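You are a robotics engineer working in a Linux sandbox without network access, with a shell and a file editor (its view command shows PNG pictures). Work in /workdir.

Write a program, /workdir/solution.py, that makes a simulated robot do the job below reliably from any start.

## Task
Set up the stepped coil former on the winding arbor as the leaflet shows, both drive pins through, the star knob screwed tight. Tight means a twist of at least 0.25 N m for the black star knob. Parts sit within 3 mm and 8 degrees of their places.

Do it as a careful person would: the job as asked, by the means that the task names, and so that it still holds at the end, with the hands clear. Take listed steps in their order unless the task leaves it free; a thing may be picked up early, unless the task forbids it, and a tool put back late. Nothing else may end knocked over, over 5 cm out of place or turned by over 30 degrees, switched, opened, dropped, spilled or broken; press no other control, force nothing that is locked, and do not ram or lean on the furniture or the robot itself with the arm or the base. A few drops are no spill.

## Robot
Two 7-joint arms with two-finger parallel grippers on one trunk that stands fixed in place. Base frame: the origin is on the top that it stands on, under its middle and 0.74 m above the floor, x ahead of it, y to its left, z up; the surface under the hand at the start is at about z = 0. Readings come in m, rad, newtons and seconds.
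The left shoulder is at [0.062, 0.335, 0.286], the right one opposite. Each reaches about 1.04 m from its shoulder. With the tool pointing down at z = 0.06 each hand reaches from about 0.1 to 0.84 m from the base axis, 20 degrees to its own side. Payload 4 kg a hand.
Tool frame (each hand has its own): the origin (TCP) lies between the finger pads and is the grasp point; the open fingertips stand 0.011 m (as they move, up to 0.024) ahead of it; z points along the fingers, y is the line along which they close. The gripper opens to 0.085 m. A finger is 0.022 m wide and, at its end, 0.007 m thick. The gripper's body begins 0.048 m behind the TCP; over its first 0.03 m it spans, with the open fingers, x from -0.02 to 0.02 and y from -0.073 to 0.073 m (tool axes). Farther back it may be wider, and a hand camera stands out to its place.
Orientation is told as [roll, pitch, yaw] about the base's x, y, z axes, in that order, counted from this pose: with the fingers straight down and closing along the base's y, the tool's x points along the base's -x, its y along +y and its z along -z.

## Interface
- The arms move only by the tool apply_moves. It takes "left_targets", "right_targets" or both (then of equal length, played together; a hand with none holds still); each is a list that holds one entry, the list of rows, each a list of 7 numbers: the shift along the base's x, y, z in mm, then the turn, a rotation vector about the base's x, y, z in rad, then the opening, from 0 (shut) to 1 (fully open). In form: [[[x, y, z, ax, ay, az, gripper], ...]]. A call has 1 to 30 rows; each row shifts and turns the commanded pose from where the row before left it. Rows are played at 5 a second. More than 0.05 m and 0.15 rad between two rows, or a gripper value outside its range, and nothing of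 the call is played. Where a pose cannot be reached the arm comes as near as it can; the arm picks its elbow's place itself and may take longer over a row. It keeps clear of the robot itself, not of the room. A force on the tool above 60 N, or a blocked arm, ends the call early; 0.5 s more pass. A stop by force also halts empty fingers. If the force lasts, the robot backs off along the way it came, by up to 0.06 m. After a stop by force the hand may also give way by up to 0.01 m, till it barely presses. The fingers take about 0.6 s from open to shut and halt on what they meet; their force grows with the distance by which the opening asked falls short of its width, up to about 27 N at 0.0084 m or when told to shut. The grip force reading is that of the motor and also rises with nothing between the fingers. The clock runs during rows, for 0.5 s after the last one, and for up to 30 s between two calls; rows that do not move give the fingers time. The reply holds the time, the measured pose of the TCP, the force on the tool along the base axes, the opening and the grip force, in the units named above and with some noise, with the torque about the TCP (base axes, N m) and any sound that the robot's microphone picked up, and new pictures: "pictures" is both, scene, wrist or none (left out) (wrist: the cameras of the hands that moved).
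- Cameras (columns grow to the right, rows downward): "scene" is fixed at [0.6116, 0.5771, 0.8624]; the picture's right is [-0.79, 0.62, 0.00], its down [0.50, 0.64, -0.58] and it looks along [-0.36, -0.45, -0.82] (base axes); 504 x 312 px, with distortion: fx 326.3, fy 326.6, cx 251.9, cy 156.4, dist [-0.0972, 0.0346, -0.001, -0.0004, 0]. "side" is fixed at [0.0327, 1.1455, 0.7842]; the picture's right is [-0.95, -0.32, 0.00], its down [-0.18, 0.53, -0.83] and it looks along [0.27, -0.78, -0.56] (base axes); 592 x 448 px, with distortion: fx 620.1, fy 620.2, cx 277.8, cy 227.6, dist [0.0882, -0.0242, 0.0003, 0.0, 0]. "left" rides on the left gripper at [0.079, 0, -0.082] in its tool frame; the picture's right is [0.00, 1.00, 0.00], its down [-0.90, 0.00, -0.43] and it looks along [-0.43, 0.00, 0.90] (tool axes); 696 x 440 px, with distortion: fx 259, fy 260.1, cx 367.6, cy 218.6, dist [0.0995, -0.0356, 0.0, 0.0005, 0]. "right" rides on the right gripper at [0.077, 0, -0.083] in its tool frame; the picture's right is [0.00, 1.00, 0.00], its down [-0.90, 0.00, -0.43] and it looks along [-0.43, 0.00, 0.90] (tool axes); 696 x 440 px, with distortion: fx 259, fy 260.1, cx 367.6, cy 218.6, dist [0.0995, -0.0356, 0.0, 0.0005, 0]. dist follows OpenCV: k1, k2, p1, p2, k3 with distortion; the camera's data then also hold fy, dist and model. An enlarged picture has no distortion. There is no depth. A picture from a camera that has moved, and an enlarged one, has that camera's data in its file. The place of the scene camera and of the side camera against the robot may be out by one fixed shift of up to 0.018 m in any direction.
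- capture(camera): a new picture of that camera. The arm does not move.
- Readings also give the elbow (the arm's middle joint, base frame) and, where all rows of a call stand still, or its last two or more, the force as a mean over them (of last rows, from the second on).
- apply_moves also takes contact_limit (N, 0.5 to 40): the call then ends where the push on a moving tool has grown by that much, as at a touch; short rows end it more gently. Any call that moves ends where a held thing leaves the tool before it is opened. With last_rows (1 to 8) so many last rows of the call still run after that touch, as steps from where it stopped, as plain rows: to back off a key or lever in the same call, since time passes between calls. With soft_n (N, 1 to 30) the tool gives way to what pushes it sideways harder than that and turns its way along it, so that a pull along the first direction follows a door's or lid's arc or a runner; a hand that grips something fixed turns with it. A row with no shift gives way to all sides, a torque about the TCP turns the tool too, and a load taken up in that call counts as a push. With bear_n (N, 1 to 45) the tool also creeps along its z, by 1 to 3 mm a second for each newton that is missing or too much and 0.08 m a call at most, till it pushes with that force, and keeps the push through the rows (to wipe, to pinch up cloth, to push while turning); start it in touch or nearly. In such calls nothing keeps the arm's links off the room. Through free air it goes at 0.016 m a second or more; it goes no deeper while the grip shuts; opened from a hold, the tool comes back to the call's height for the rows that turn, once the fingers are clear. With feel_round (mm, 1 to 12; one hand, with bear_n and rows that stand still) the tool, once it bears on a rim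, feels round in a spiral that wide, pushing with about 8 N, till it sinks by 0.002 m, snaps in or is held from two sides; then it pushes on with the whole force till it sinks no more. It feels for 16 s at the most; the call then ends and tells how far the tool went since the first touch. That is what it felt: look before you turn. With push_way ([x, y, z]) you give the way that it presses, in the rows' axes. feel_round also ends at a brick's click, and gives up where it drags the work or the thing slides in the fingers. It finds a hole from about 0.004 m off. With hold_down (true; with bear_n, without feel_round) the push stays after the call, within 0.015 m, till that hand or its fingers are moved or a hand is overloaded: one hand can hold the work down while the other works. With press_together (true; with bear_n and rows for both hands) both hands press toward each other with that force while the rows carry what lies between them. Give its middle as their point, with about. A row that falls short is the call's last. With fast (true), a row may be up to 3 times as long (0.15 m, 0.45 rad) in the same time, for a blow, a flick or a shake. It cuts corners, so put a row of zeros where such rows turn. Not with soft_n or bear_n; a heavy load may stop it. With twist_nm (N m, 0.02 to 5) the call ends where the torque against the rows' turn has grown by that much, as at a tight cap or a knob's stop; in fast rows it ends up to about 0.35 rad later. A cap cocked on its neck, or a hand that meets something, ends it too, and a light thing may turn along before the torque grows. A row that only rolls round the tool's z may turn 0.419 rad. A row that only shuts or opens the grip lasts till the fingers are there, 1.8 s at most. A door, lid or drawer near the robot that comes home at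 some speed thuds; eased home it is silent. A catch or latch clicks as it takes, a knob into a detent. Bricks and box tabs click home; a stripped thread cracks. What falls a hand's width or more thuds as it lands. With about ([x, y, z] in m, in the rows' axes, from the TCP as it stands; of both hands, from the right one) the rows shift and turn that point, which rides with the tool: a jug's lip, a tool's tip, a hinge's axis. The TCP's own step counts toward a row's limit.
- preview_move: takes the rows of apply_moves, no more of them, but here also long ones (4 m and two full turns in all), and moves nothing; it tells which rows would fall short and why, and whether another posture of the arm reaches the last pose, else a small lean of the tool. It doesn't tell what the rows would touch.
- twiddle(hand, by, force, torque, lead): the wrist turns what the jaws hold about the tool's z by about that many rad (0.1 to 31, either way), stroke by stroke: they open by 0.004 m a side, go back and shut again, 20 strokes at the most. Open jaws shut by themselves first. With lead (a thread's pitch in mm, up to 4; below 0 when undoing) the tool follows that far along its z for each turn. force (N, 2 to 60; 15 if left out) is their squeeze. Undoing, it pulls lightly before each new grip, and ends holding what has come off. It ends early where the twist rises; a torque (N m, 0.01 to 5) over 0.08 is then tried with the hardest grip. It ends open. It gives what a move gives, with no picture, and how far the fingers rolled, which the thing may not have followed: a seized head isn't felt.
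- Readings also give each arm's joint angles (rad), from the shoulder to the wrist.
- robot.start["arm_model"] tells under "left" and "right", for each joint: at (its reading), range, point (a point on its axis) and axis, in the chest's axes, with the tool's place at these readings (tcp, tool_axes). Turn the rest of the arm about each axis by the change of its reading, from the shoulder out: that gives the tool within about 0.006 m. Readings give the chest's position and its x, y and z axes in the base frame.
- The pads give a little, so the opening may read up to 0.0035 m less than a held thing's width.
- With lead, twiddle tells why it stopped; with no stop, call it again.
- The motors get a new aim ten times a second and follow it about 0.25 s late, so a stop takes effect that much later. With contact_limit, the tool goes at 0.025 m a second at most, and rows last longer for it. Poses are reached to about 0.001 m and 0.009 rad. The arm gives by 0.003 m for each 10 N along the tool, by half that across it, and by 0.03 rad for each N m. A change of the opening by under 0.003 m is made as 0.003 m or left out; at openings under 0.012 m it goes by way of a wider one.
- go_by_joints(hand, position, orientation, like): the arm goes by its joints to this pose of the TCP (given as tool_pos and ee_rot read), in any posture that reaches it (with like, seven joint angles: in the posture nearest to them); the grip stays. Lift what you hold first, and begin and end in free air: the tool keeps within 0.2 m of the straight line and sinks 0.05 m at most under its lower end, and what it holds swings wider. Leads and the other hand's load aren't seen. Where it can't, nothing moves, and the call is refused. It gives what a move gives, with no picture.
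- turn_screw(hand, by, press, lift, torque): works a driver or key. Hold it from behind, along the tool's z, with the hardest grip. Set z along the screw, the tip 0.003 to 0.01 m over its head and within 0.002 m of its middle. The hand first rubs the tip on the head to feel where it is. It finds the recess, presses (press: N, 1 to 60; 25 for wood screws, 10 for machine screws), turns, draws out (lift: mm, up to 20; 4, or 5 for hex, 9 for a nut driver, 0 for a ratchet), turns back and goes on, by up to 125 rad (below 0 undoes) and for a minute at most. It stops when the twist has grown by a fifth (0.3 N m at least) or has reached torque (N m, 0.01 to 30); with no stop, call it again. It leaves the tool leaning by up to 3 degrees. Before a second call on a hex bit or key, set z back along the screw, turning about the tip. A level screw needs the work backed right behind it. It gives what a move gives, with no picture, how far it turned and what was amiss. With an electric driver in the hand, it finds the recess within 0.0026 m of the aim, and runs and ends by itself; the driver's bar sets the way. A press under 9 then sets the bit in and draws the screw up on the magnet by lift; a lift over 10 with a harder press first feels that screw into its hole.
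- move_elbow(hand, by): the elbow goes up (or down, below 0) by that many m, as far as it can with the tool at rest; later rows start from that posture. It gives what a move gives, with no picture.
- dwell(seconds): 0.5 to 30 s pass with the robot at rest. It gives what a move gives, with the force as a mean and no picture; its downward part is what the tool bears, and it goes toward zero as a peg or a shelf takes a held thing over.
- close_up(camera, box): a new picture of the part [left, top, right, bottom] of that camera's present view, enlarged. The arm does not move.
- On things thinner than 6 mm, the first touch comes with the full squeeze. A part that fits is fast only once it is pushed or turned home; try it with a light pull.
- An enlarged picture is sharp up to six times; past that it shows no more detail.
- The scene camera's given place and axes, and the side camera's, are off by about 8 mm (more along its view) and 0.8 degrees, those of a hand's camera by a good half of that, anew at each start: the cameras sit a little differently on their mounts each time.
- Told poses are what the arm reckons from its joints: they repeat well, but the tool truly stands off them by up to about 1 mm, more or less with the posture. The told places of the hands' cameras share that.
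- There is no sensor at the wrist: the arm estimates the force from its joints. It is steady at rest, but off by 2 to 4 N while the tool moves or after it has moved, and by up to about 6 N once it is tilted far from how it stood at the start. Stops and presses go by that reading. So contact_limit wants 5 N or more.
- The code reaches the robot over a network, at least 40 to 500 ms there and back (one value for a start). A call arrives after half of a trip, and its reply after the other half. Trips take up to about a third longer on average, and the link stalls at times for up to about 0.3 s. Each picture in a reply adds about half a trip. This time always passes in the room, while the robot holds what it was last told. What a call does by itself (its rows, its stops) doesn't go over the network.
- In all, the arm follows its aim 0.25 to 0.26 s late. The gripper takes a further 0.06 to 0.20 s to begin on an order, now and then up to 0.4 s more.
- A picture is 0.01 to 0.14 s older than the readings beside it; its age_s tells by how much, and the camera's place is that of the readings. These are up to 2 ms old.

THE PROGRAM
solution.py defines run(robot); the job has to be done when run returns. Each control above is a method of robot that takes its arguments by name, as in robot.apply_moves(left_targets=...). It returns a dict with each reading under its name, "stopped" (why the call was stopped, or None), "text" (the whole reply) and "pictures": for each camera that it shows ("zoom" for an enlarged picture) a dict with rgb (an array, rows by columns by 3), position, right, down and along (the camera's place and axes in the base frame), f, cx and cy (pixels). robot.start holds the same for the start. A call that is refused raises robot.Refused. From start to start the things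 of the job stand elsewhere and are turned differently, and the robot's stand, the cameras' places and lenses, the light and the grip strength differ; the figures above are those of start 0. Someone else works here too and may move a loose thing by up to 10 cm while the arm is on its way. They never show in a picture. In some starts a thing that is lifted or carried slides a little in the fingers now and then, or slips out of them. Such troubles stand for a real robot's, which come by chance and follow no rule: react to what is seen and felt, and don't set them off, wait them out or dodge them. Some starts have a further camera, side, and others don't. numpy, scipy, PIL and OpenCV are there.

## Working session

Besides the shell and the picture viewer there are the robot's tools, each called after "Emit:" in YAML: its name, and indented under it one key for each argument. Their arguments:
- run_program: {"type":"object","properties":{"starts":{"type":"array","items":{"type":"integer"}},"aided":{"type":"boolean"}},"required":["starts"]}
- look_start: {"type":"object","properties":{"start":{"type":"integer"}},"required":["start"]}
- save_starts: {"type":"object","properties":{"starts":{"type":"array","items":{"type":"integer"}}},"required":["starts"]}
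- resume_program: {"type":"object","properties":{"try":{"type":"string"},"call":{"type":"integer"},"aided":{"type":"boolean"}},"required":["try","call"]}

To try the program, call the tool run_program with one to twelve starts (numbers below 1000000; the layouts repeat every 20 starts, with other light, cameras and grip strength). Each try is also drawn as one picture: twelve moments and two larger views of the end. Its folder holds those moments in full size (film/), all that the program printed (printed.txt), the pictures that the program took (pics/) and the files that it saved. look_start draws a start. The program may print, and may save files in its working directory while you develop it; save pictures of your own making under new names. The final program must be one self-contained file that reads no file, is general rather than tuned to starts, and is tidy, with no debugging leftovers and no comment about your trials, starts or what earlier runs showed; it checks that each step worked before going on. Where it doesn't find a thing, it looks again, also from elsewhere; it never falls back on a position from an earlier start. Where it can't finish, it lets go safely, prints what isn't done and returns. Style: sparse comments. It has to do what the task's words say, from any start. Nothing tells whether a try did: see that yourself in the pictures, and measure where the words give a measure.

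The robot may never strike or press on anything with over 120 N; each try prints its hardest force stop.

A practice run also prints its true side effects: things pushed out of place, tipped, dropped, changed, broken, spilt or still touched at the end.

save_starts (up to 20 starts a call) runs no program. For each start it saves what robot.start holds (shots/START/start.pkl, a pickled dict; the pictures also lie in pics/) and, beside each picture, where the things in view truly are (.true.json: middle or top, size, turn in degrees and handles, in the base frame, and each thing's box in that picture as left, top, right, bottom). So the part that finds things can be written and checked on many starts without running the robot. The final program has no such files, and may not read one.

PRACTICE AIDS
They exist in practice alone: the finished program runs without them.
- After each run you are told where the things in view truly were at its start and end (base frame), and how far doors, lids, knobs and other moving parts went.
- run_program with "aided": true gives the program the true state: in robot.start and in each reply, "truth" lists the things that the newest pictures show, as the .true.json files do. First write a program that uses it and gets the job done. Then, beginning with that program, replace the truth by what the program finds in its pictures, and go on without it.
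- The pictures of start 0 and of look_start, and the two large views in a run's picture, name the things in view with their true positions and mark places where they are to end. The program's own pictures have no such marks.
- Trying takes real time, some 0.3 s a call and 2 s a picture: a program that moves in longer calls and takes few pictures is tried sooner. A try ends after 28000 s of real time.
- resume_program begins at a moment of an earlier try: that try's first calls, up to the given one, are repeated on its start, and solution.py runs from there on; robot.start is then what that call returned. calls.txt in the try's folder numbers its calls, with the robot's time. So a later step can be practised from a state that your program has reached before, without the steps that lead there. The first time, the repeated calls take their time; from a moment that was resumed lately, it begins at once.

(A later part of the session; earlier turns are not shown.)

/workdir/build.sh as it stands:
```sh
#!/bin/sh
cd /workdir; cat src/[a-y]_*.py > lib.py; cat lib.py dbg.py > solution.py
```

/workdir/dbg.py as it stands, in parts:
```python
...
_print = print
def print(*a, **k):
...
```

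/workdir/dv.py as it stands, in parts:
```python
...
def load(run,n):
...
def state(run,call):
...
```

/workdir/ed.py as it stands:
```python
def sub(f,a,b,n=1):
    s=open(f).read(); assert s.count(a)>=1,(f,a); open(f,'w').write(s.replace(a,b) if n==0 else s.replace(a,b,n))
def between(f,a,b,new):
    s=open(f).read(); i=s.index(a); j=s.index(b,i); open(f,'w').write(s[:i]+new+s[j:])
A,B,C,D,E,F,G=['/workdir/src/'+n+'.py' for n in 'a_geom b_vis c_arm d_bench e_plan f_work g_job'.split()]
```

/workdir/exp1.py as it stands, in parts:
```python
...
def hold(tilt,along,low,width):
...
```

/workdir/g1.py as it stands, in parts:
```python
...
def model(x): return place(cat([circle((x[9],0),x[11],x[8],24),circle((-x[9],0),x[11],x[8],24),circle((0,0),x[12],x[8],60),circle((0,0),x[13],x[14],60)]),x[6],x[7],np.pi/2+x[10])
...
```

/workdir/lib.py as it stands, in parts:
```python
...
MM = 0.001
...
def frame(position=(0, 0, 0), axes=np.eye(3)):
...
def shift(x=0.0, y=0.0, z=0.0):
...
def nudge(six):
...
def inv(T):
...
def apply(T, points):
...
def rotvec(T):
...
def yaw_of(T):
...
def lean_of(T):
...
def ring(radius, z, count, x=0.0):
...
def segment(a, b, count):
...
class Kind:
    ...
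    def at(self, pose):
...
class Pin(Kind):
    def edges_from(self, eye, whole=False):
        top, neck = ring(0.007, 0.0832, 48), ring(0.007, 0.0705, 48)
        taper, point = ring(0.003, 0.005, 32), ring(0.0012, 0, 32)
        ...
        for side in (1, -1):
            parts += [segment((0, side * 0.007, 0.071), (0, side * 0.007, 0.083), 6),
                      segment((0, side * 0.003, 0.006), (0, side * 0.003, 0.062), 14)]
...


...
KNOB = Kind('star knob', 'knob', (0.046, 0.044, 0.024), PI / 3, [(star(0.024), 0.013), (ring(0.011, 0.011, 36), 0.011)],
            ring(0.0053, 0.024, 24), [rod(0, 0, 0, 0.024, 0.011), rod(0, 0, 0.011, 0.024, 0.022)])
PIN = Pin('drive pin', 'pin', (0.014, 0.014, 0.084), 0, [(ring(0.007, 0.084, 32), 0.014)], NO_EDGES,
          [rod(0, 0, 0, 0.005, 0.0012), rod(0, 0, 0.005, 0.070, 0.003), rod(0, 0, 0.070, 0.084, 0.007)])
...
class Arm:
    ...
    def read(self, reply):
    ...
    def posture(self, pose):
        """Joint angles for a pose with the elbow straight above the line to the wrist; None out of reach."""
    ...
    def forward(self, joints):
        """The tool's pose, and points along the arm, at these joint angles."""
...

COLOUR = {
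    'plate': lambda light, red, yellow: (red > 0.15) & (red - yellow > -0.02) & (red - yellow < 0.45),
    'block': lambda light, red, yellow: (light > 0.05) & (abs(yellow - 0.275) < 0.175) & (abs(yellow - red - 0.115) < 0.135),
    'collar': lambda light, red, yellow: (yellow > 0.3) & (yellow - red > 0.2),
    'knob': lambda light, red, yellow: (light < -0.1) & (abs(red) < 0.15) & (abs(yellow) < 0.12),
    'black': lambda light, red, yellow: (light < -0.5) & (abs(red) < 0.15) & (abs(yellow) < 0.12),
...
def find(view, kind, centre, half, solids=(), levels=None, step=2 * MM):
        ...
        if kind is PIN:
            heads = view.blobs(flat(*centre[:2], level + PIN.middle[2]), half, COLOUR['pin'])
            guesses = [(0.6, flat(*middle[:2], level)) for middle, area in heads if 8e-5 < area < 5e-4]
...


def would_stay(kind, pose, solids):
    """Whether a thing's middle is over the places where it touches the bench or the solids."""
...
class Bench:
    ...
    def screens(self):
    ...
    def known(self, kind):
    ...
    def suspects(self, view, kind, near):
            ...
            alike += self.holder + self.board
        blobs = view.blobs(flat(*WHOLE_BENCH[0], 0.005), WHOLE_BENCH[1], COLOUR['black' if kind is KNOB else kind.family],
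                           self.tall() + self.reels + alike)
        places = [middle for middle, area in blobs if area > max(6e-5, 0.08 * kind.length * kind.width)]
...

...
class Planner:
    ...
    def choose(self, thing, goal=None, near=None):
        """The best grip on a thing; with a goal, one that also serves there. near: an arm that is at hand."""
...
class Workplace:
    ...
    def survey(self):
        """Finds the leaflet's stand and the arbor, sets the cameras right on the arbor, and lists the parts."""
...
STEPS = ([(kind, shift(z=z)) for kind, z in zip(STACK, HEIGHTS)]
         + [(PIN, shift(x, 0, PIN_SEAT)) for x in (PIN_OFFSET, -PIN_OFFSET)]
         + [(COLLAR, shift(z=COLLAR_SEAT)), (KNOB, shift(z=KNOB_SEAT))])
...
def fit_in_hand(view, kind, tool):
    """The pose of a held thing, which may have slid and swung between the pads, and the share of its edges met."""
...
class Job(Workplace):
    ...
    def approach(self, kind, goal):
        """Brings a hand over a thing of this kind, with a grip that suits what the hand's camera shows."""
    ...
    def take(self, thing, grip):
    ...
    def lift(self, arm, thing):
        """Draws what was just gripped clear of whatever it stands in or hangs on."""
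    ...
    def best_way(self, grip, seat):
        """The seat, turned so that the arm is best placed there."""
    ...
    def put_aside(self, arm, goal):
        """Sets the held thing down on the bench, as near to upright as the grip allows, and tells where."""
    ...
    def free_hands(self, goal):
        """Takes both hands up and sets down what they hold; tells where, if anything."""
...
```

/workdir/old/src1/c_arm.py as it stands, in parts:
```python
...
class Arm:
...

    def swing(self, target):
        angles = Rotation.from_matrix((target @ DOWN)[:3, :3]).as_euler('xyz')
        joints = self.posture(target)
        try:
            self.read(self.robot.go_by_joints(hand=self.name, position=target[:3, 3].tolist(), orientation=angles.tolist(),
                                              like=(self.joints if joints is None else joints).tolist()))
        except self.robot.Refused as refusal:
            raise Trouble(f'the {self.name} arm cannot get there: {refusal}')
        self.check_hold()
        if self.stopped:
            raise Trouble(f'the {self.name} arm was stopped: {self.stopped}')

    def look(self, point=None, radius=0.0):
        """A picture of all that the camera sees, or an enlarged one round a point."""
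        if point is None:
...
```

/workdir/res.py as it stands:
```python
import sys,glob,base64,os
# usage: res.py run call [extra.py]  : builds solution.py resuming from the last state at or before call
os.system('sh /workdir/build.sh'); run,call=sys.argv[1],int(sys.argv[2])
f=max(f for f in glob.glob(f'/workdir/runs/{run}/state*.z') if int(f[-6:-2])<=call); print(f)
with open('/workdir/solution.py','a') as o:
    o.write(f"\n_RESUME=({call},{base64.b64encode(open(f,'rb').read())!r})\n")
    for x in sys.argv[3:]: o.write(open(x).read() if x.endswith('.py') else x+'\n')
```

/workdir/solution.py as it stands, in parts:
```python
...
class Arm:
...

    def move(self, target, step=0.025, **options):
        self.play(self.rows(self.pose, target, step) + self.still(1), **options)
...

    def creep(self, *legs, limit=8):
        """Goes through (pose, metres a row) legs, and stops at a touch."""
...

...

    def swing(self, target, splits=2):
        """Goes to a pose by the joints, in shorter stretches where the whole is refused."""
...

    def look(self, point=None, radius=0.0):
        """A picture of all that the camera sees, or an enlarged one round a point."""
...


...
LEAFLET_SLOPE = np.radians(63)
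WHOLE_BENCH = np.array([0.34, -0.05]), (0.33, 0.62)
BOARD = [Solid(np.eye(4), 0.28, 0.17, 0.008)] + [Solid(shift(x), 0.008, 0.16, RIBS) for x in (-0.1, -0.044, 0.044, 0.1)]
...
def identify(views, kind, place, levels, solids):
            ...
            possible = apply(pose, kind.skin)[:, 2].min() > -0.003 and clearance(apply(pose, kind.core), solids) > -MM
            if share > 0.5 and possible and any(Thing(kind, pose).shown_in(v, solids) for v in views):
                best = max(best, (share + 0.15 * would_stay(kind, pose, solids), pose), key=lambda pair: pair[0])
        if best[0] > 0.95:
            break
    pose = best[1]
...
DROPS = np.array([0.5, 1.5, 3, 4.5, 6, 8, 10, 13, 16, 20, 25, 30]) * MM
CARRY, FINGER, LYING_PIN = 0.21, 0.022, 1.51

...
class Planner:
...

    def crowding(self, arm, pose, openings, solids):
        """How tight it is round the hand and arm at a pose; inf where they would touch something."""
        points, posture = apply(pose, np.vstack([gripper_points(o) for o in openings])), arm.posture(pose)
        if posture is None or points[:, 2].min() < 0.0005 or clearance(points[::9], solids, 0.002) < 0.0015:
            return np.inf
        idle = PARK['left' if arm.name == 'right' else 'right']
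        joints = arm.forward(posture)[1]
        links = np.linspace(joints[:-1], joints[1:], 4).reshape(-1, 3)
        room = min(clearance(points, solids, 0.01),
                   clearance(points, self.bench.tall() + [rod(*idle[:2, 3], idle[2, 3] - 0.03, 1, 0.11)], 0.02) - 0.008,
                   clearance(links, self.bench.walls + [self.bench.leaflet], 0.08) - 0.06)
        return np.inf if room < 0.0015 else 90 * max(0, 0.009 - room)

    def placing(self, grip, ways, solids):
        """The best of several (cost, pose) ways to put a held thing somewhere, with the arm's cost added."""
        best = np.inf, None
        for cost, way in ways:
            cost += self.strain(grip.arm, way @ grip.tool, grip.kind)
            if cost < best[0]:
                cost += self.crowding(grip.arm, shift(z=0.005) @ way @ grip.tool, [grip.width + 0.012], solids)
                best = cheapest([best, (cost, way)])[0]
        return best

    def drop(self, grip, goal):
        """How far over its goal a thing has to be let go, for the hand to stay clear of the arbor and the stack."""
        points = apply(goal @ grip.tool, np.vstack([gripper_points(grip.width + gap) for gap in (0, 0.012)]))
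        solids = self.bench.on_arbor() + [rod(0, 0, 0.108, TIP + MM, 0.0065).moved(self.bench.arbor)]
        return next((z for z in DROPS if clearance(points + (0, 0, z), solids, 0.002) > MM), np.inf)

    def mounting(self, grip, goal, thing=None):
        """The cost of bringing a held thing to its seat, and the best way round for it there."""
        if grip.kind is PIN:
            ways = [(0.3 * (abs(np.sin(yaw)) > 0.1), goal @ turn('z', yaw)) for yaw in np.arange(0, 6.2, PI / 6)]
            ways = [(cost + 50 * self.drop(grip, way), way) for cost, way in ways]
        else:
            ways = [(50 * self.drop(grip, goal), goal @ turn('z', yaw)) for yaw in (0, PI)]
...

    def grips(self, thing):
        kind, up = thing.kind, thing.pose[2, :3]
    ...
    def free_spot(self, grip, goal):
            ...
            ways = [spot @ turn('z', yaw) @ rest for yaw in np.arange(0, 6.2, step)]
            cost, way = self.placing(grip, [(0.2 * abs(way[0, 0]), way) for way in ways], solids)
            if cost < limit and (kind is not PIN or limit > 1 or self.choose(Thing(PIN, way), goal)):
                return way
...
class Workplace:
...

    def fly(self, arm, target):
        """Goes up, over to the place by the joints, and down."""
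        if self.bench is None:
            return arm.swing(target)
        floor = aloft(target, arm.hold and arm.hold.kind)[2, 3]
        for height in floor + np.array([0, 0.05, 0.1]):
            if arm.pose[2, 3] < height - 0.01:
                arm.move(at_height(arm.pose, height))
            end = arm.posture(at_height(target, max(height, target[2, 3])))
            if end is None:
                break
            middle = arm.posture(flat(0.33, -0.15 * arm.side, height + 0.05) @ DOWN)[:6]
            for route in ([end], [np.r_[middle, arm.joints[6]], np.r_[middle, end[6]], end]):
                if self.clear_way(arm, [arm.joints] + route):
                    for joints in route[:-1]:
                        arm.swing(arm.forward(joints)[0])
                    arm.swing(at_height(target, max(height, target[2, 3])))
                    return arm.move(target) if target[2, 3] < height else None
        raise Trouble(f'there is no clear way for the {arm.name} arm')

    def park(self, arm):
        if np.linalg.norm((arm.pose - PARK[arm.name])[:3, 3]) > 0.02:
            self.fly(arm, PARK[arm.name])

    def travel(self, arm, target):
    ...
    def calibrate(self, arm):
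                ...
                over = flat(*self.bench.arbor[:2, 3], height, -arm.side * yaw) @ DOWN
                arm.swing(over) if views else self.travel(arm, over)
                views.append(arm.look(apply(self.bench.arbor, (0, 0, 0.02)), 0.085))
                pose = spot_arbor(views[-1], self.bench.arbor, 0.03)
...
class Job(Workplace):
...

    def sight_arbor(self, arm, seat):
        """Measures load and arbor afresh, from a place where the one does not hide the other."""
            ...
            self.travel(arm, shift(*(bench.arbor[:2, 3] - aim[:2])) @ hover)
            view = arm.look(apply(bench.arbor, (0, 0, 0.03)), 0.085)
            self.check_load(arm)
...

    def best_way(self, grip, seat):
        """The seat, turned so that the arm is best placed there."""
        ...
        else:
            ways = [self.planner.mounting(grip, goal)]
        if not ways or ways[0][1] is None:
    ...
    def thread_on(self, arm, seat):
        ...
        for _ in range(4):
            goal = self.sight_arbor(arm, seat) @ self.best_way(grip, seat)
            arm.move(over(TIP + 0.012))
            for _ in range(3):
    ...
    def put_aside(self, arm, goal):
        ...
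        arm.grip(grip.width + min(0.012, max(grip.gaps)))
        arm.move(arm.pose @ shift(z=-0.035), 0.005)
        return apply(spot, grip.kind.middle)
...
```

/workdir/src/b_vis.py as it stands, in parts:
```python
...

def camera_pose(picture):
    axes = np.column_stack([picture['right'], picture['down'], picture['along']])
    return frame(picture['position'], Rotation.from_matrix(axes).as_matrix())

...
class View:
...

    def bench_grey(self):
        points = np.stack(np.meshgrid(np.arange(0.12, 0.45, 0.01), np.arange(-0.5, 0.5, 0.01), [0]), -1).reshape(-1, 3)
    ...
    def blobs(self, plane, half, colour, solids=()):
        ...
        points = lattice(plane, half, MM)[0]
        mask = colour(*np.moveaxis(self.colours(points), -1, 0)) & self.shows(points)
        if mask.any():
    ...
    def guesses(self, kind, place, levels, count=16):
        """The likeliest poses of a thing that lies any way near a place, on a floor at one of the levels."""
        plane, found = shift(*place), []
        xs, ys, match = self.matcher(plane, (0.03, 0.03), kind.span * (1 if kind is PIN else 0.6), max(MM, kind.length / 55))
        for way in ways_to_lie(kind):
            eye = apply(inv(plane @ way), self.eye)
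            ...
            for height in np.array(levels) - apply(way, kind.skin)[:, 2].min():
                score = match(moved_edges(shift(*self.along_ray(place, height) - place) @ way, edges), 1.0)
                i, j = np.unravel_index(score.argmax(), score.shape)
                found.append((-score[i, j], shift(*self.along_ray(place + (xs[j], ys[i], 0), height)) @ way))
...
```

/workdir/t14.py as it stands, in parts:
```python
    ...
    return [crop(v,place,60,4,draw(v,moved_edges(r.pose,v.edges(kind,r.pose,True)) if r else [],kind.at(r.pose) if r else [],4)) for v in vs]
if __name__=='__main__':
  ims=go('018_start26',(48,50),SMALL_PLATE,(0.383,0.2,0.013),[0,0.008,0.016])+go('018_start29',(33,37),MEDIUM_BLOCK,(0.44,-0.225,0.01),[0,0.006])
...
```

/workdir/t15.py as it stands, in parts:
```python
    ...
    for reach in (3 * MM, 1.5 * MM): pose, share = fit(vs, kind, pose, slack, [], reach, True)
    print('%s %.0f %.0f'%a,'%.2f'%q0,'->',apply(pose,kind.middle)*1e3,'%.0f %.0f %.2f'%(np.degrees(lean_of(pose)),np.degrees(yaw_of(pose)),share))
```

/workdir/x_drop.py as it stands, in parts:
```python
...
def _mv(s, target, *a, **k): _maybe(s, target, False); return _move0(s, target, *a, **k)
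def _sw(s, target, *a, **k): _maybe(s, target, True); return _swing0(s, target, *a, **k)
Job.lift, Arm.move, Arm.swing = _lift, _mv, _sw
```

View /workdir/v/a.png

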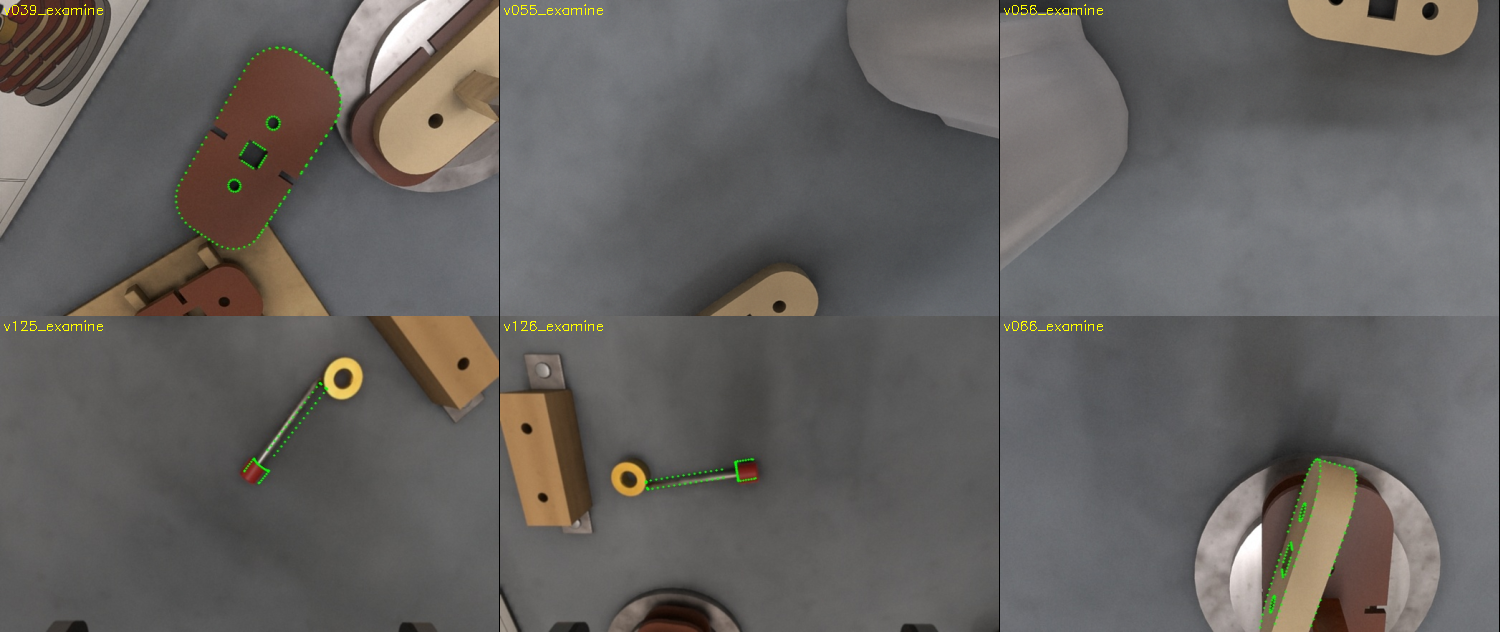

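```bash
cd /workdir && cat > t17.py <<'EOF'
from dv import *
import sys,lib
for n in range(60,75):
    v=load('023_start42',n); print(v.name,[(t['centre'],t['yaw']) for t in v.d['truth'] if 'arbor' in t['name']])
def story(run,call,ns,kind,place,levels=(0,)):
    job=state(run,call); solids=[s for t in job.bench.things if t.kind is not kind for s in t.kind.at(t.pose)]+job.bench.screens()+job.bench.board
    vs=[load(run,n) for n in ns]; place=np.array(place)
    tr=[t for t in vs[-1].d['truth'] if kind.name.split()[-1] in t['name']]; print([(t['centre'],t['tilt'],t['yaw']) for t in tr])
    slack=(3*MM,)*3+(.1,.1,.1 if kind.period else 0)
    for view,other in (vs,vs[::-1]):
      for pose in view.guesses(kind,place,levels):
        a=apply(pose,(0,0,kind.height/2))*1e3,np.degrees(lean_of(pose))
        pose,q0 = fit([view], kind, pose, slack, solids, 3 * MM, True)
        middle = apply(pose, kind.middle)
        slides = [shift(*view.along_ray(middle, middle[2] + z) - middle) @ pose for z in np.arange(-12, 13) * MM]
        pose = other.best_of(other.edges(kind, pose), np.array(slides))
        for reach in (3 * MM, 1.5 * MM): pose, share = fit(vs, kind, pose, slack, solids, reach, True)
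        if share>.4: print('%s %.0f'%a,'%.2f'%q0,'->',apply(pose,(0,0,kind.height/2))*1e3,'%.0f %.2f'%(np.degrees(lean_of(pose)),share),would_stay(kind,pose,solids))
if __name__=='__main__': story('023_start42',640,(125,126),PIN,(.263,-.171,.005))
EOF
sh build.sh; python t17.py
```

```text
v060_sight_arbor [([0.32, -0.01, 0.058], -90.0)]
v061_check_load [([0.32, -0.01, 0.058], -90.0)]
v062_locate [([0.32, -0.01, 0.058], -90.0)]
v063_examine [([0.32, -0.01, 0.058], -90.0)]
v064_examine [([0.32, -0.01, 0.058], -90.0)]
v065_examine [([0.32, -0.01, 0.058], -90.0)]
v066_examine [([0.32, -0.01, 0.058], -90.0)]
v067_approach [([0.32, -0.01, 0.058], -90.0)]
v068_confirm [([0.32, -0.01, 0.058], -90.0)]
v069_locate [([0.33, -0.008, 0.058], -99.0)]
v070_examine [([0.33, -0.008, 0.058], -99.0)]
v071_examine [([0.33, -0.008, 0.058], -99.0)]
v072_approach [([0.33, -0.008, 0.058], -99.0)]
v073_confirm [([0.33, -0.008, 0.058], -99.0)]
v074_sight_arbor [([0.33, -0.008, 0.058], -99.0)]
[([0.333, 0.013, 0.056], 0, -54.0), ([0.299, -0.166, 0.005], 86, 100.0)]
[ 300.99 -170.13   14.19] 100 0.51 -> [ 301.25 -169.34   13.22] 100 0.57 True
[ 301.01 -168.24   14.19] 100 0.38 -> [ 300.89 -168.06   12.28] 102 0.46 True
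[ 299.91 -167.28   13.79] 72 0.52 -> [ 298.34 -169.22    1.5 ] 77 0.61 True
[ 300.93 -171.03    5.52] 87 0.53 -> [ 300.26 -170.21    6.24] 87 0.59 True
[ 300.9  -163.38   14.19] 100 0.37 -> [ 300.99 -165.23   15.66] 102 0.47 True
[ 297.34 -162.18   24.79] 55 0.52 -> [ 294.76 -164.03   13.83] 54 0.48 False
[ 286.35 -165.96   14.19] 100 0.40 -> [ 285.99 -166.86    9.75] 98 0.44 True
[ 235.76 -174.52   13.79] 72 0.24 -> [ 231.47 -175.97    0.05] 77 0.41 True
[ 285.44 -164.5    24.09] 115 0.35 -> [ 285.7  -165.47   17.09] 111 0.40 True
[ 300.38 -170.48   14.19] 100 0.49 -> [ 301.25 -169.29   12.98] 100 0.55 True
[ 296.87 -173.71   13.79] 72 0.49 -> [ 297.68 -169.33    0.12] 75 0.53 True
[ 299.48 -170.06    5.52] 87 0.55 -> [ 300.95 -168.92   10.24] 95 0.64 True
[ 289.32 -174.24   24.79] 55 0.68 -> [ 289.48 -173.19   21.54] 56 0.52 False
[ 276.82 -179.1    36.8 ] 30 0.46 -> [ 278.24 -176.25   26.98] 33 0.51 False
```

```bash
cd /workdir && python - <<'EOF'
from ed import *
s=open(D).read(); i=s.index("COLOUR = {"); j=s.index("LOOSE = "); col=s[i:j]; open(D,'w').write(s[:i]+s[j:])
sub(B,"def camera_pose(",col+"\n\ndef camera_pose(")
sub(B,"    def bench_grey(self):",'''    def has(self, colour, points):
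        return COLOUR[colour](*np.moveaxis(self.colours(points), -1, 0)) & self.shows(points)

    def bench_grey(self):''')
sub(B,"mask = colour(*np.moveaxis(self.colours(points), -1, 0)) & self.shows(points)","mask = self.has(colour, points)")
sub(D,"half, COLOUR['pin'])","half, 'pin')")
sub(D,"COLOUR['black' if kind is KNOB else kind.family],\n","'black' if kind is KNOB else kind.family,\n")
sub(B,'''        plane, found = shift(*place), []
        xs, ys, match = self.matcher(plane, (0.03, 0.03), kind.span * (1 if kind is PIN else 0.6), max(MM, kind.length / 55))
''','''        plane, found, step = shift(*place), [], max(MM, kind.length / 55)
        xs, ys, match = self.matcher(plane, (0.03, 0.03), kind.span * (1 if kind is PIN else 0.6), step)
        coloured = self.has(kind.family, lattice(plane, (0.03, 0.03), step)[0])
        coloured = ndimage.gaussian_filter(coloured.astype(float), kind.width / 4 / step) * (1 if kind is PIN else 0.1)
''')
sub(B,"@ way, edges), 1.0)\n","@ way, edges), 1.0) + coloured\n")
sub(A,'''[segment((0, side * 0.007, 0.071), (0, side * 0.007, 0.083), 6),''','''[segment((0, side * 0.007, 0.071), (0, side * 0.007, 0.083), 14),''')
sub(A,"top, neck = ring(0.007, 0.0832, 48), ring(0.007, 0.0705, 48)","top, neck = ring(0.007, 0.0832, 36), ring(0.007, 0.0705, 36)")
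EOF
sh build.sh; sed -i '/^for n in range(60/,+1d' t17.py; python t17.py
cat > x_trace.py <<'EOF'
def _test(robot):
    job=Job(robot); job.survey(); raw=robot.r
    def spy(n):
        f=getattr(robot,n)
        def g(**k):
            r=f(**k); t=raw.capture(camera='scene')['truth']
            _print(n,np.array(r['right_tool_pos'])*1e3,r['right_grip_width'],r['right_force'],[(x['centre'][:2],x['yaw']) for x in t if 'arbor' in x['name']]); return r
        setattr(robot,n,g)
    kind,seat=STEPS[3]
    thing,grip=job.approach(kind,job.bench.arbor@seat); spy('apply_moves'); spy('go_by_joints')
    job.take(thing,grip); job.lift(grip.arm,thing); job.put_aside(grip.arm,None); job.free_hands(None)
EOF
python res.py 023_start42 320 x_trace.py
```

```text
[([0.333, 0.013, 0.056], 0, -54.0), ([0.299, -0.166, 0.005], 86, 100.0)]
[ 300.99 -170.13   14.19] 100 0.46 -> [ 301.25 -169.22   14.54] 101 0.63 True
[ 299.91 -167.28   13.79] 72 0.54 -> [ 299.69 -168.48    4.93] 85 0.72 True
[ 296.89 -168.07   14.19] 100 0.53 -> [ 296.79 -167.93   11.83] 97 0.59 True
[ 230.04 -177.84    5.52] 87 0.46 -> [ 229.61 -176.91    7.27] 90 0.46 True
[ 299.06 -162.18   24.79] 55 0.54 -> [ 295.52 -164.56   10.41] 59 0.52 False
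[ 293.72 -160.71   24.09] 115 0.37 -> [ 292.21 -164.61   10.57] 114 0.45 True
[ 235.76 -174.52   13.79] 72 0.30 -> [ 231.11 -176.14    1.11] 79 0.47 True
[ 293.55 -160.96   36.8 ] 30 0.64 -> [ 293.75 -161.5    31.84] 32 0.45 False
[ 297.54 -159.65   24.79] 55 0.22 -> [ 297.07 -163.64    9.32] 66 0.49 False
[ 265.16 -205.5     5.52] 87 0.44 -> [ 267.94 -204.44   10.94] 87 0.41 False
[ 261.75 -136.57   13.79] 72 0.44 -> [ 259.03 -136.89    7.71] 79 0.41 False
[ 256.23 -137.38    5.52] 87 0.43 -> [ 258.86 -136.58    8.78] 81 0.41 False
[ 299.74 -168.17    5.52] 87 0.69 -> [ 300.   -168.17    6.09] 88 0.69 True
[ 296.87 -173.71   13.79] 72 0.49 -> [ 297.84 -168.94   -0.94] 75 0.60 True
[ 298.61 -172.79   24.09] 115 0.56 -> [ 299.58 -173.     23.75] 123 0.43 True
[ 290.18 -174.24   24.79] 55 0.69 -> [ 289.58 -173.58   23.4 ] 56 0.52 False
[ 229.58 -177.86    5.52] 87 0.46 -> [ 229.98 -176.24    5.04] 86 0.46 True
[ 232.56 -180.03   13.79] 72 0.40 -> [ 230.62 -175.79    2.38] 81 0.48 True
/workdir/runs/023_start42/state0320.z
```

Emit:
resume_program:
  try: "023_start42"
  call: 320
  aided: true

```text
start 42: the program ran to its end; ended at 847 s after 34 calls; force stops 0; side effects: none; picture: runs/024_start42/film.png
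truly, at the start (base frame, m): large cheek plate middle [0.231, 0.207, 0.019], turned -103.0 degrees; large former block middle [0.273, -0.25, 0.007], turned -137.0 degrees; large cheek plate middle [0.35, 0.328, 0.019], turned -103.0 degrees; medium former block middle [0.078, -0.223, 0.007], turned 79.0 degrees; medium cheek plate middle [0.262, 0.348, 0.019], turned -103.0 degrees; small former block middle [0.34, -0.386, 0.007], turned 84.0 degrees; small cheek plate middle [0.319, 0.188, 0.019], turned -103.0 degrees; red-headed drive pin middle [0.4, -0.163, 0.046], turned -90.0 degrees; red-headed drive pin middle [0.4, -0.207, 0.046], turned -90.0 degrees; brass collar middle [0.349, -0.169, 0.008], turned 96.0 degrees; black star knob middle [0.405, -0.384, 0.012], turned 62.0 degrees; coil former leaflet middle [0.554, 0.084, 0.133], turned -83.0 degrees; ribbed plywood board middle [0.291, 0.268, 0.008], turned -103.0 degrees; winding arbor middle [0.32, -0.01, 0.058], turned -90.0 degrees; small blue-ended wire reel middle [0.645, 0.42, 0.031], turned -90.0 degrees
truly, at the end (base frame, m): large cheek plate middle [0.329, -0.009, 0.025], turned -98.0 degrees; large former block middle [0.329, -0.009, 0.034], turned -98.0 degrees; large cheek plate middle [0.329, -0.009, 0.051], turned 82.0 degrees; medium former block middle [0.17, 0.032, 0.007], turned 92.0 degrees; medium cheek plate middle [0.262, 0.348, 0.019], turned -103.0 degrees; small former block middle [0.34, -0.386, 0.007], turned 84.0 degrees; small cheek plate middle [0.319, 0.188, 0.019], turned -103.0 degrees; red-headed drive pin middle [0.4, -0.163, 0.046], turned -90.0 degrees; red-headed drive pin middle [0.4, -0.207, 0.046], turned -90.0 degrees; brass collar middle [0.349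, -0.169, 0.008], turned 96.0 degrees; black star knob middle [0.405, -0.384, 0.012], turned 62.0 degrees; winding arbor middle [0.329, -0.009, 0.058], turned -98.0 degrees; ribbed plywood board middle [0.291, 0.268, 0.008], turned -103.0 degrees; coil former leaflet middle [0.554, 0.084, 0.133], turned -83.0 degrees
apply_moves [310.2  28.4 117.4] 0.0344 [0.3, 1.1, 1.4] [([0.32, -0.01], -90.0)]
apply_moves [309.5  28.2 118. ] 0.0344 [0.9, 1.6, 1.2] [([0.32, -0.01], -90.0)]
apply_moves [309.5  28.3 117.8] 0.0344 [0.8, 1.2, 1.3] [([0.32, -0.01], -90.0)]
apply_moves [309.5  27.   92.7] 0.0344 [1.5, 1.2, 1.9] [([0.32, -0.01], -90.0)]
apply_moves [309.5  27.   92.8] 0.014 [1.6, 1.4, 2.0] [([0.32, -0.01], -90.0)]
apply_moves [309.5  28.6 149.5] 0.014 [1.4, 0.9, -1.4] [([0.32, -0.01], -90.0)]
apply_moves [309.5  28.6 210.2] 0.014 [1.1, 2.0, -0.4] [([0.32, -0.01], -90.0)]
go_by_joints [183.6  37.1 209.9] 0.014 [1.8, -0.6, -0.6] [([0.32, -0.01], -90.0)]
apply_moves [184.5  36.1  64.8] 0.014 [0.4, -0.1, 0.1] [([0.32, -0.01], -90.0)]
apply_moves [183.6  36.8  34.9] 0.014 [0.1, 0.1, 0.4] [([0.32, -0.01], -90.0)]
apply_moves [183.7  36.8  35. ] 0.0264 [0.3, 0.2, 0.7] [([0.32, -0.01], -90.0)]
apply_moves [209.1  38.4  54.2] 0.0256 [-6.0, 3.8, -2.3] [([0.327, -0.009], -96.0)]
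apply_moves [212.3  36.8 211.8] 0.0264 [-0.5, -0.2, -1.0] [([0.329, -0.009], -98.0)]
```

```bash
cd /workdir && cat > t18.py <<'EOF'
from dv import *
job=state('023_start42',716); b=job.bench; kind,seat=STEPS[len(b.mounted)]
v=load('023_start42',142); arm=job.arms[1]
t=b.known(kind)[0]; grip=job.planner.choose(t,b.arbor@seat); print(yaw_of(job.best_way(grip,seat)),arm.posture(b.arbor@job.best_way(grip,seat)@grip.tool))
print('sight',arm.posture(v.tool))
grip.tool=load('023_start42',142).d['hold'][1]
pose,_=fit_in_hand(v,kind,grip.tool); grip.tool=inv(pose)@v.tool
w=job.best_way(grip,seat); print(yaw_of(w))
for z in (0,.05,.113,.2): 
    T=shift(z=z)@b.arbor@w@grip.tool; q=arm.posture(T); print(q, q is not None and (arm.forward(q)[0]-T)[:3,3]*1e3)
T=shift(z=.113)@b.arbor@w@grip.tool
for f in np.linspace(0,1,8):
    P=frame(v.tool[:3,3]*(1-f)+f*T[:3,3],(nudge(np.r_[0,0,0,f*rotvec(T@inv(v.tool))])@v.tool)[:3,:3]); print(arm.posture(P))
print(arm.model['range'])
EOF
python t18.py; grep -a "^\[73[24]|.*call" runs/023_start42/log.txt | cut -c1-420
```

```text
2.1515898362966796e-17 [ 0.38  0.64  0.    2.27 -1.58  0.77  2.82]
sight [-0.48  0.43  0.    1.97 -0.64  1.34  2.55]
2.0943951023931953
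[ 1.49  0.77  0.    1.85  0.93  1.06 -2.58] [-1.57  0.36  0.33]
[ 1.49  0.67  0.    1.83  0.88  1.14 -2.47] [-1.58  0.35  0.28]
[ 1.49  0.56  0.    1.77  0.83  1.25 -2.34] [-1.6   0.32  0.21]
[ 1.49  0.43  0.    1.65  0.79  1.42 -2.15] [-1.61  0.28  0.11]
[-0.48  0.43  0.    1.97 -0.64  1.34  2.55]
[-0.47  0.28  0.    2.24 -0.87  1.12  2.48]
[-0.34  0.11  0.    2.5  -1.21  0.88  2.43]
None
None
[ 1.37  0.17  0.    2.45  1.44  0.74 -2.4 ]
[ 1.48  0.36  0.    2.13  1.07  0.99 -2.35]
[ 1.49  0.56  0.    1.77  0.83  1.25 -2.34]
[[-3.05433, 3.05433], [-2.19911, 2.19911], [-3.05433, 3.05433], [0.03491, 2.53073], [-3.05433, 3.05433], [-2.04204, 2.04204], [-3.05433, 3.05433]]
[732|1638]   call apply_moves None ['left hand out of reach, approached as far as the arm can: row 6 (row 6: joint 4 at its end (1 is at the shoulder); short by 0.008 m and 0.052 rad)']
[734|1638]   call preview_move None ['left hand would fall short: row 1, 2, 3, 4, 5, 6, 7, 8, 9, 10, 11, 12 (row 1: joint 4 at its end (1 is at the shoulder); short by 0.019 m and 0.105 rad; another posture of the arm reaches the last pose)']
```

```bash
cd /workdir && python - <<'EOF'
from ed import *
between(C,"    def swing(self, target","    def look(",'''    def swing(self, target):
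        """Goes to a pose by the joints; False if the robot finds no way there."""
        angles = Rotation.from_matrix((target @ DOWN)[:3, :3]).as_euler('xyz')
        joints = self.posture(target)
        try:
            self.read(self.robot.go_by_joints(hand=self.name, position=target[:3, 3].tolist(), orientation=angles.tolist(),
                                              like=(self.joints if joints is None else joints).tolist()))
        except self.robot.Refused:
            return False
        self.check_hold()
        self.check_arrival(target)
        return True

''')
between(C,"    def move(self, target","    def creep(",'''    def check_arrival(self, target):
        if self.stopped:
            raise Trouble(f'the {self.name} arm was stopped: {self.stopped}')
        if np.linalg.norm((self.pose - target)[:3, 3]) > 0.006 or angle_between(self.pose, target) > 0.06:
            raise Trouble(f'the {self.name} arm fell short of its aim')

    def move(self, target, step=0.025):
        self.play(self.rows(self.pose, target, step) + self.still(1))
        self.check_arrival(target)

''')
between(F,"    def fly(self, arm, target):","    def park(",'''    def fly(self, arm, target):
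        """Goes up, over to the place by the joints, and down."""
        floor = aloft(target, arm.hold and arm.hold.kind)[2, 3]
        for height, detour in itertools.product(floor + np.array([0, 0.05, 0.1]), range(3)):
            if arm.pose[2, 3] < height - 0.01:
                arm.move(at_height(arm.pose, height))
            over = at_height(target, max(height, target[2, 3]))
            end, middle = arm.posture(over), arm.posture(flat(0.33, -0.15 * arm.side, height + 0.05) @ DOWN)[:6]
            if end is None:
                break
            stops = [[], [(arm.joints + end) / 2], [np.r_[middle, arm.joints[6]], np.r_[middle, end[6]]]][detour]
            if self.bench is None or self.clear_way(arm, [arm.joints] + stops + [end]):
                if all(arm.swing(arm.forward(joints)[0]) for joints in stops) and arm.swing(over):
                    return arm.move(target) if target[2, 3] < height else None
        raise Trouble(f'there is no clear way for the {arm.name} arm')

    def glide(self, arm, target):
        """Goes straight to a pose nearby if the arm can, else as in fly."""
        places = np.linspace(arm.pose[:3, 3], target[:3, 3], 8)
        if angle_between(arm.pose, target) < 0.35 and all(arm.posture(frame(p, target[:3, :3])) is not None for p in places):
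            return arm.move(target)
        self.fly(arm, target)

''')
sub(F,"                arm.swing(over) if views else self.travel(arm, over)\n","                if not (views and arm.swing(over)):\n                    self.travel(arm, over)\n")
between(E,"    def crowding(","    def mounting(",'''    def crowding(self, arm, pose, openings, solids):
        """How tight it is round the hand and arm at a pose and above it; inf where they would touch something."""
        points, posture = apply(pose, np.vstack([gripper_points(o) for o in openings])), arm.posture(pose)
        if posture is None or points[:, 2].min() < 0.0005 or clearance(points[::9], solids, 0.002) < 0.0015:
            return np.inf
        idle = PARK['left' if arm.name == 'right' else 'right']
        joints = arm.forward(posture)[1]
        links = np.linspace(joints[:-1], joints[1:], 4).reshape(-1, 3)
        swept = np.vstack([points] + [points[k::3] + (0, 0, z) for k, z in enumerate((0.012, 0.03, 0.06))])
        room = min(clearance(swept, solids, 0.01),
                   clearance(points, self.bench.tall() + [rod(*idle[:2, 3], idle[2, 3] - 0.03, 1, 0.11)], 0.02) - 0.008,
                   clearance(links, self.bench.walls + [self.bench.leaflet], 0.08) - 0.06)
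        return np.inf if room < 0.0015 else 90 * max(0, 0.009 - room)

    def placing(self, grip, ways, solids, backs=(0.0,)):
        """The best of several (cost, pose) ways to put a held thing somewhere, with the arm's cost added.
        backs: how far the hand is also to draw back along its fingers."""
        best = np.inf, None
        for cost, way in cheapest(ways):
            cost += self.strain(grip.arm, way @ grip.tool, grip.kind)
            for back in backs:
                if cost < best[0]:
                    pose = shift(z=0.005) @ way @ grip.tool @ shift(z=-back)
                    cost += self.crowding(grip.arm, pose, [grip.width + 0.012], solids)
            best = cheapest([best, (cost, way)])[0]
        return best

    def drop(self, grip, goal):
        """How far over its goal a thing has to be let go, for the hand to stay clear of the arbor and the stack."""
        points = apply(goal @ grip.tool, np.vstack([gripper_points(grip.width + gap) for gap in (0, 0.012)]))
        points = points[np.argsort(points[:, 2])[:max(1, np.sum(points[:, 2] < TIP + 0.004))]]
        solids = [rod(0, 0, 0.108, TIP + MM, 0.0065).moved(self.bench.arbor)] + self.bench.on_arbor()
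        return next((z for z in DROPS if all(s.distance(points + (0, 0, z)).min() > MM for s in solids)), np.inf)

''')
sub(E,"for way in ways], solids)\n            if cost < limit","for way in ways], solids, (0.0, RETREAT))\n            if cost < limit")
sub(E,"CARRY, FINGER, LYING_PIN = 0.21, 0.022, 1.51","CARRY, RETREAT, FINGER, LYING_PIN = 0.21, 0.035, 0.022, 1.51")
sub(G,"shift(z=-0.035), 0.005)","shift(z=-RETREAT), 0.005)")
between(E,"    def mounting(","    def grips(",'''    def mounting(self, grip, goal, thing=None, near=None):
        """The cost of bringing a held thing to its seat, and the best way round for it there.
        near: a pose of the tool from which it is not to turn much."""
        ways = []
        for yaw in np.arange(0, 6.2, PI / 6 if grip.kind is PIN else PI):
            way = goal @ turn('z', yaw)
            cost = 0.3 * (abs(np.sin(yaw)) > 0.1) + (0 if near is None else min(1, angle_between(near, way @ grip.tool)))
            ways.append((cost + 50 * self.drop(grip, way), way))
        return self.placing(grip, ways, [s for s in self.bench.solids(thing) if apart(s.pose, self.bench.arbor) > 0.03])

''')
between(G,"    def sight_arbor(self","            view = arm.look(apply(bench.arbor",'''    def sighting_pose(self, grip, seat):
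        """A pose beside the arbor from which the camera sees it past the load."""
        arm, bench = grip.arm, self.bench
        hover = bench.arbor @ at_height(self.best_way(grip, seat), TIP + 0.02) @ grip.tool
        camera = hover @ arm.mount
        ray = camera[:3, :3] @ (0, -0.44, 1)
        away = (bench.arbor[:3, 3] - camera[:3, 3] - ray * (0.02 - camera[2, 3]) / ray[2])[:2]
        for part in (1, 0.75, 0.5, 0.3):
            pose = shift(*part * away) @ hover
            cost = self.planner.strain(arm, pose, grip.kind) + self.planner.crowding(arm, pose, [grip.width], bench.solids())
            if np.isfinite(cost) and clearance(apply(pose, grip.load()), bench.solids()) > 0.012:
                return pose
        return hover

    def sight_arbor(self, arm, seat):
        """Measures load and arbor afresh."""
        bench, grip = self.bench, arm.hold
        for _ in range(3):
            self.travel(arm, self.sighting_pose(grip, seat))
''')
sub(G,"def best_way(self, grip, seat):","def best_way(self, grip, seat, near=None):")
sub(G,"ways = [self.planner.mounting(grip, goal)]","ways = [self.planner.mounting(grip, goal, near=near)]")
sub(G,"@ self.best_way(grip, seat)\n            arm.move(over(TIP + 0.012))","@ self.best_way(grip, seat, arm.pose)\n            self.glide(arm, over(TIP + 0.012))")
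sub(D,"WHOLE_BENCH = np.array([0.34, -0.05]), (0.33, 0.62)","WHOLE_BENCH = np.array([0.31, -0.05]), (0.36, 0.62)")
sub(D,'''            if share > 0.5 and possible and any(Thing(kind, pose).shown_in(v, solids) for v in views):
                best = max(best, (share + 0.15 * would_stay(kind, pose, solids), pose), key=lambda pair: pair[0])
        if best[0] > 0.95:''','''            if share > 0.5 and possible and any(Thing(kind, pose).shown_in(v, solids) for v in views):
                coloured = np.mean([v.has(kind.family, apply(pose, kind.core)) for v in views])
                best = max(best, (share + 0.15 * (coloured + would_stay(kind, pose, solids)), pose), key=lambda pair: pair[0])
        if best[0] > 1.08:''')
EOF
sed -i 's/def _sw(s, target, \*a, \*\*k): _maybe(s, target, True); return/def _sw(s, target, *a, **k): _maybe(s, target, True); return/' x_drop.py
sh build.sh; python t7.py | awk '{printf "%s | ", $0} NR%2==0{print ""}'; cat x_drop.py >> solution.py
```

```text
0 r0.42 r0.24@14 l0 l0 l0 l-0.7@-7 l0 r0 r0 r0 l0 22.1 | 1 r0.42 r0.33@3 l0 r0 l-0.33@8 r0 l0 r0 r0 l0 r0 10.5 | 
2 r0.52@-8 r-0.2@-14 l0 l0.62@-7 r0.24@-7 r0n12 l0 r0 r0 r0 r0 13.3 | 3 r0.42 r0.33@3 r0 r-0.2 r0 r0 l0 r0 r0 r0 l0 12.4 | 
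4 l0.42 r0.33@3 l0 r0 l0 r0 l0 r0 r0 r0 l0 11.4 | 5 r0.52@-8 r-0.2@-14 l0 r0 l0 r0 r0 r0 r0 r0 r0 15.1 | 
6 r0.42 r0.33@3 l0 l0 r0.12@-3 r0 l0 r0 r0 r0 l0 10.4 | 7 l0.42 r0.33@3 l0 r0 l0 l0 l0 r0 r0 l0.42@-6 r0 16.3 | 
8 r0.42 r0.33@3 l0 l0.62@-7n6H*[ 0.19 -0.03]ok l0 r0 l0 r0 r0 r0 r0 26.0 | 9 r0.42 r0 l0 r0 r0 l0 l0 r0 r0 r0 r0 13.3 | 
10 r0.52@-8 l0.33@3 l0 r0 l0 r0 l0 r0 r0 r0 r0 11.3 | 11 r0.52@-8 r0.33@3 l0 r0 l0.12@-3 l0 l0 r0 r0 r0 l0 10.3 | 
12 l0.42 l0.42 l0 r-0.2 l0 l0 l0 r0 r0 r0 r0 15.8 | 13 r0.52@-8 l0.33@3 l0 r0 r0.33@-8 r0 l0 r0 r0 l0 r0 9.7 | 
14 r0.52@-8 r0.33@3 l0 r0 r0 r0 r0 r0 r0 r0 r0 11.1 | 15 r0.52@-8 r0.33@3 l0 r0 r0 r0 l0 r0 r0 r0 r0 12.3 | 
16 r0.52@-8 r0.33@3 l0 r0 r0 l0 r0 r0 r0 r0 r0 13.6 | 17 l0.42 l0.33@3 l0 r-0.2 l0 r0 l0 r0 r0 l-0.2 r0 12.2 | 
18 r0.42 r0.33@3 l0 r0 r0 r0 l0 r0 r0 r0 l0 13.2 | 19 r0.52@-8 r0.33@3 l0 l0 r0 r-0.58@7 l0 r0 r0 l0 r0 12.2 | 
```

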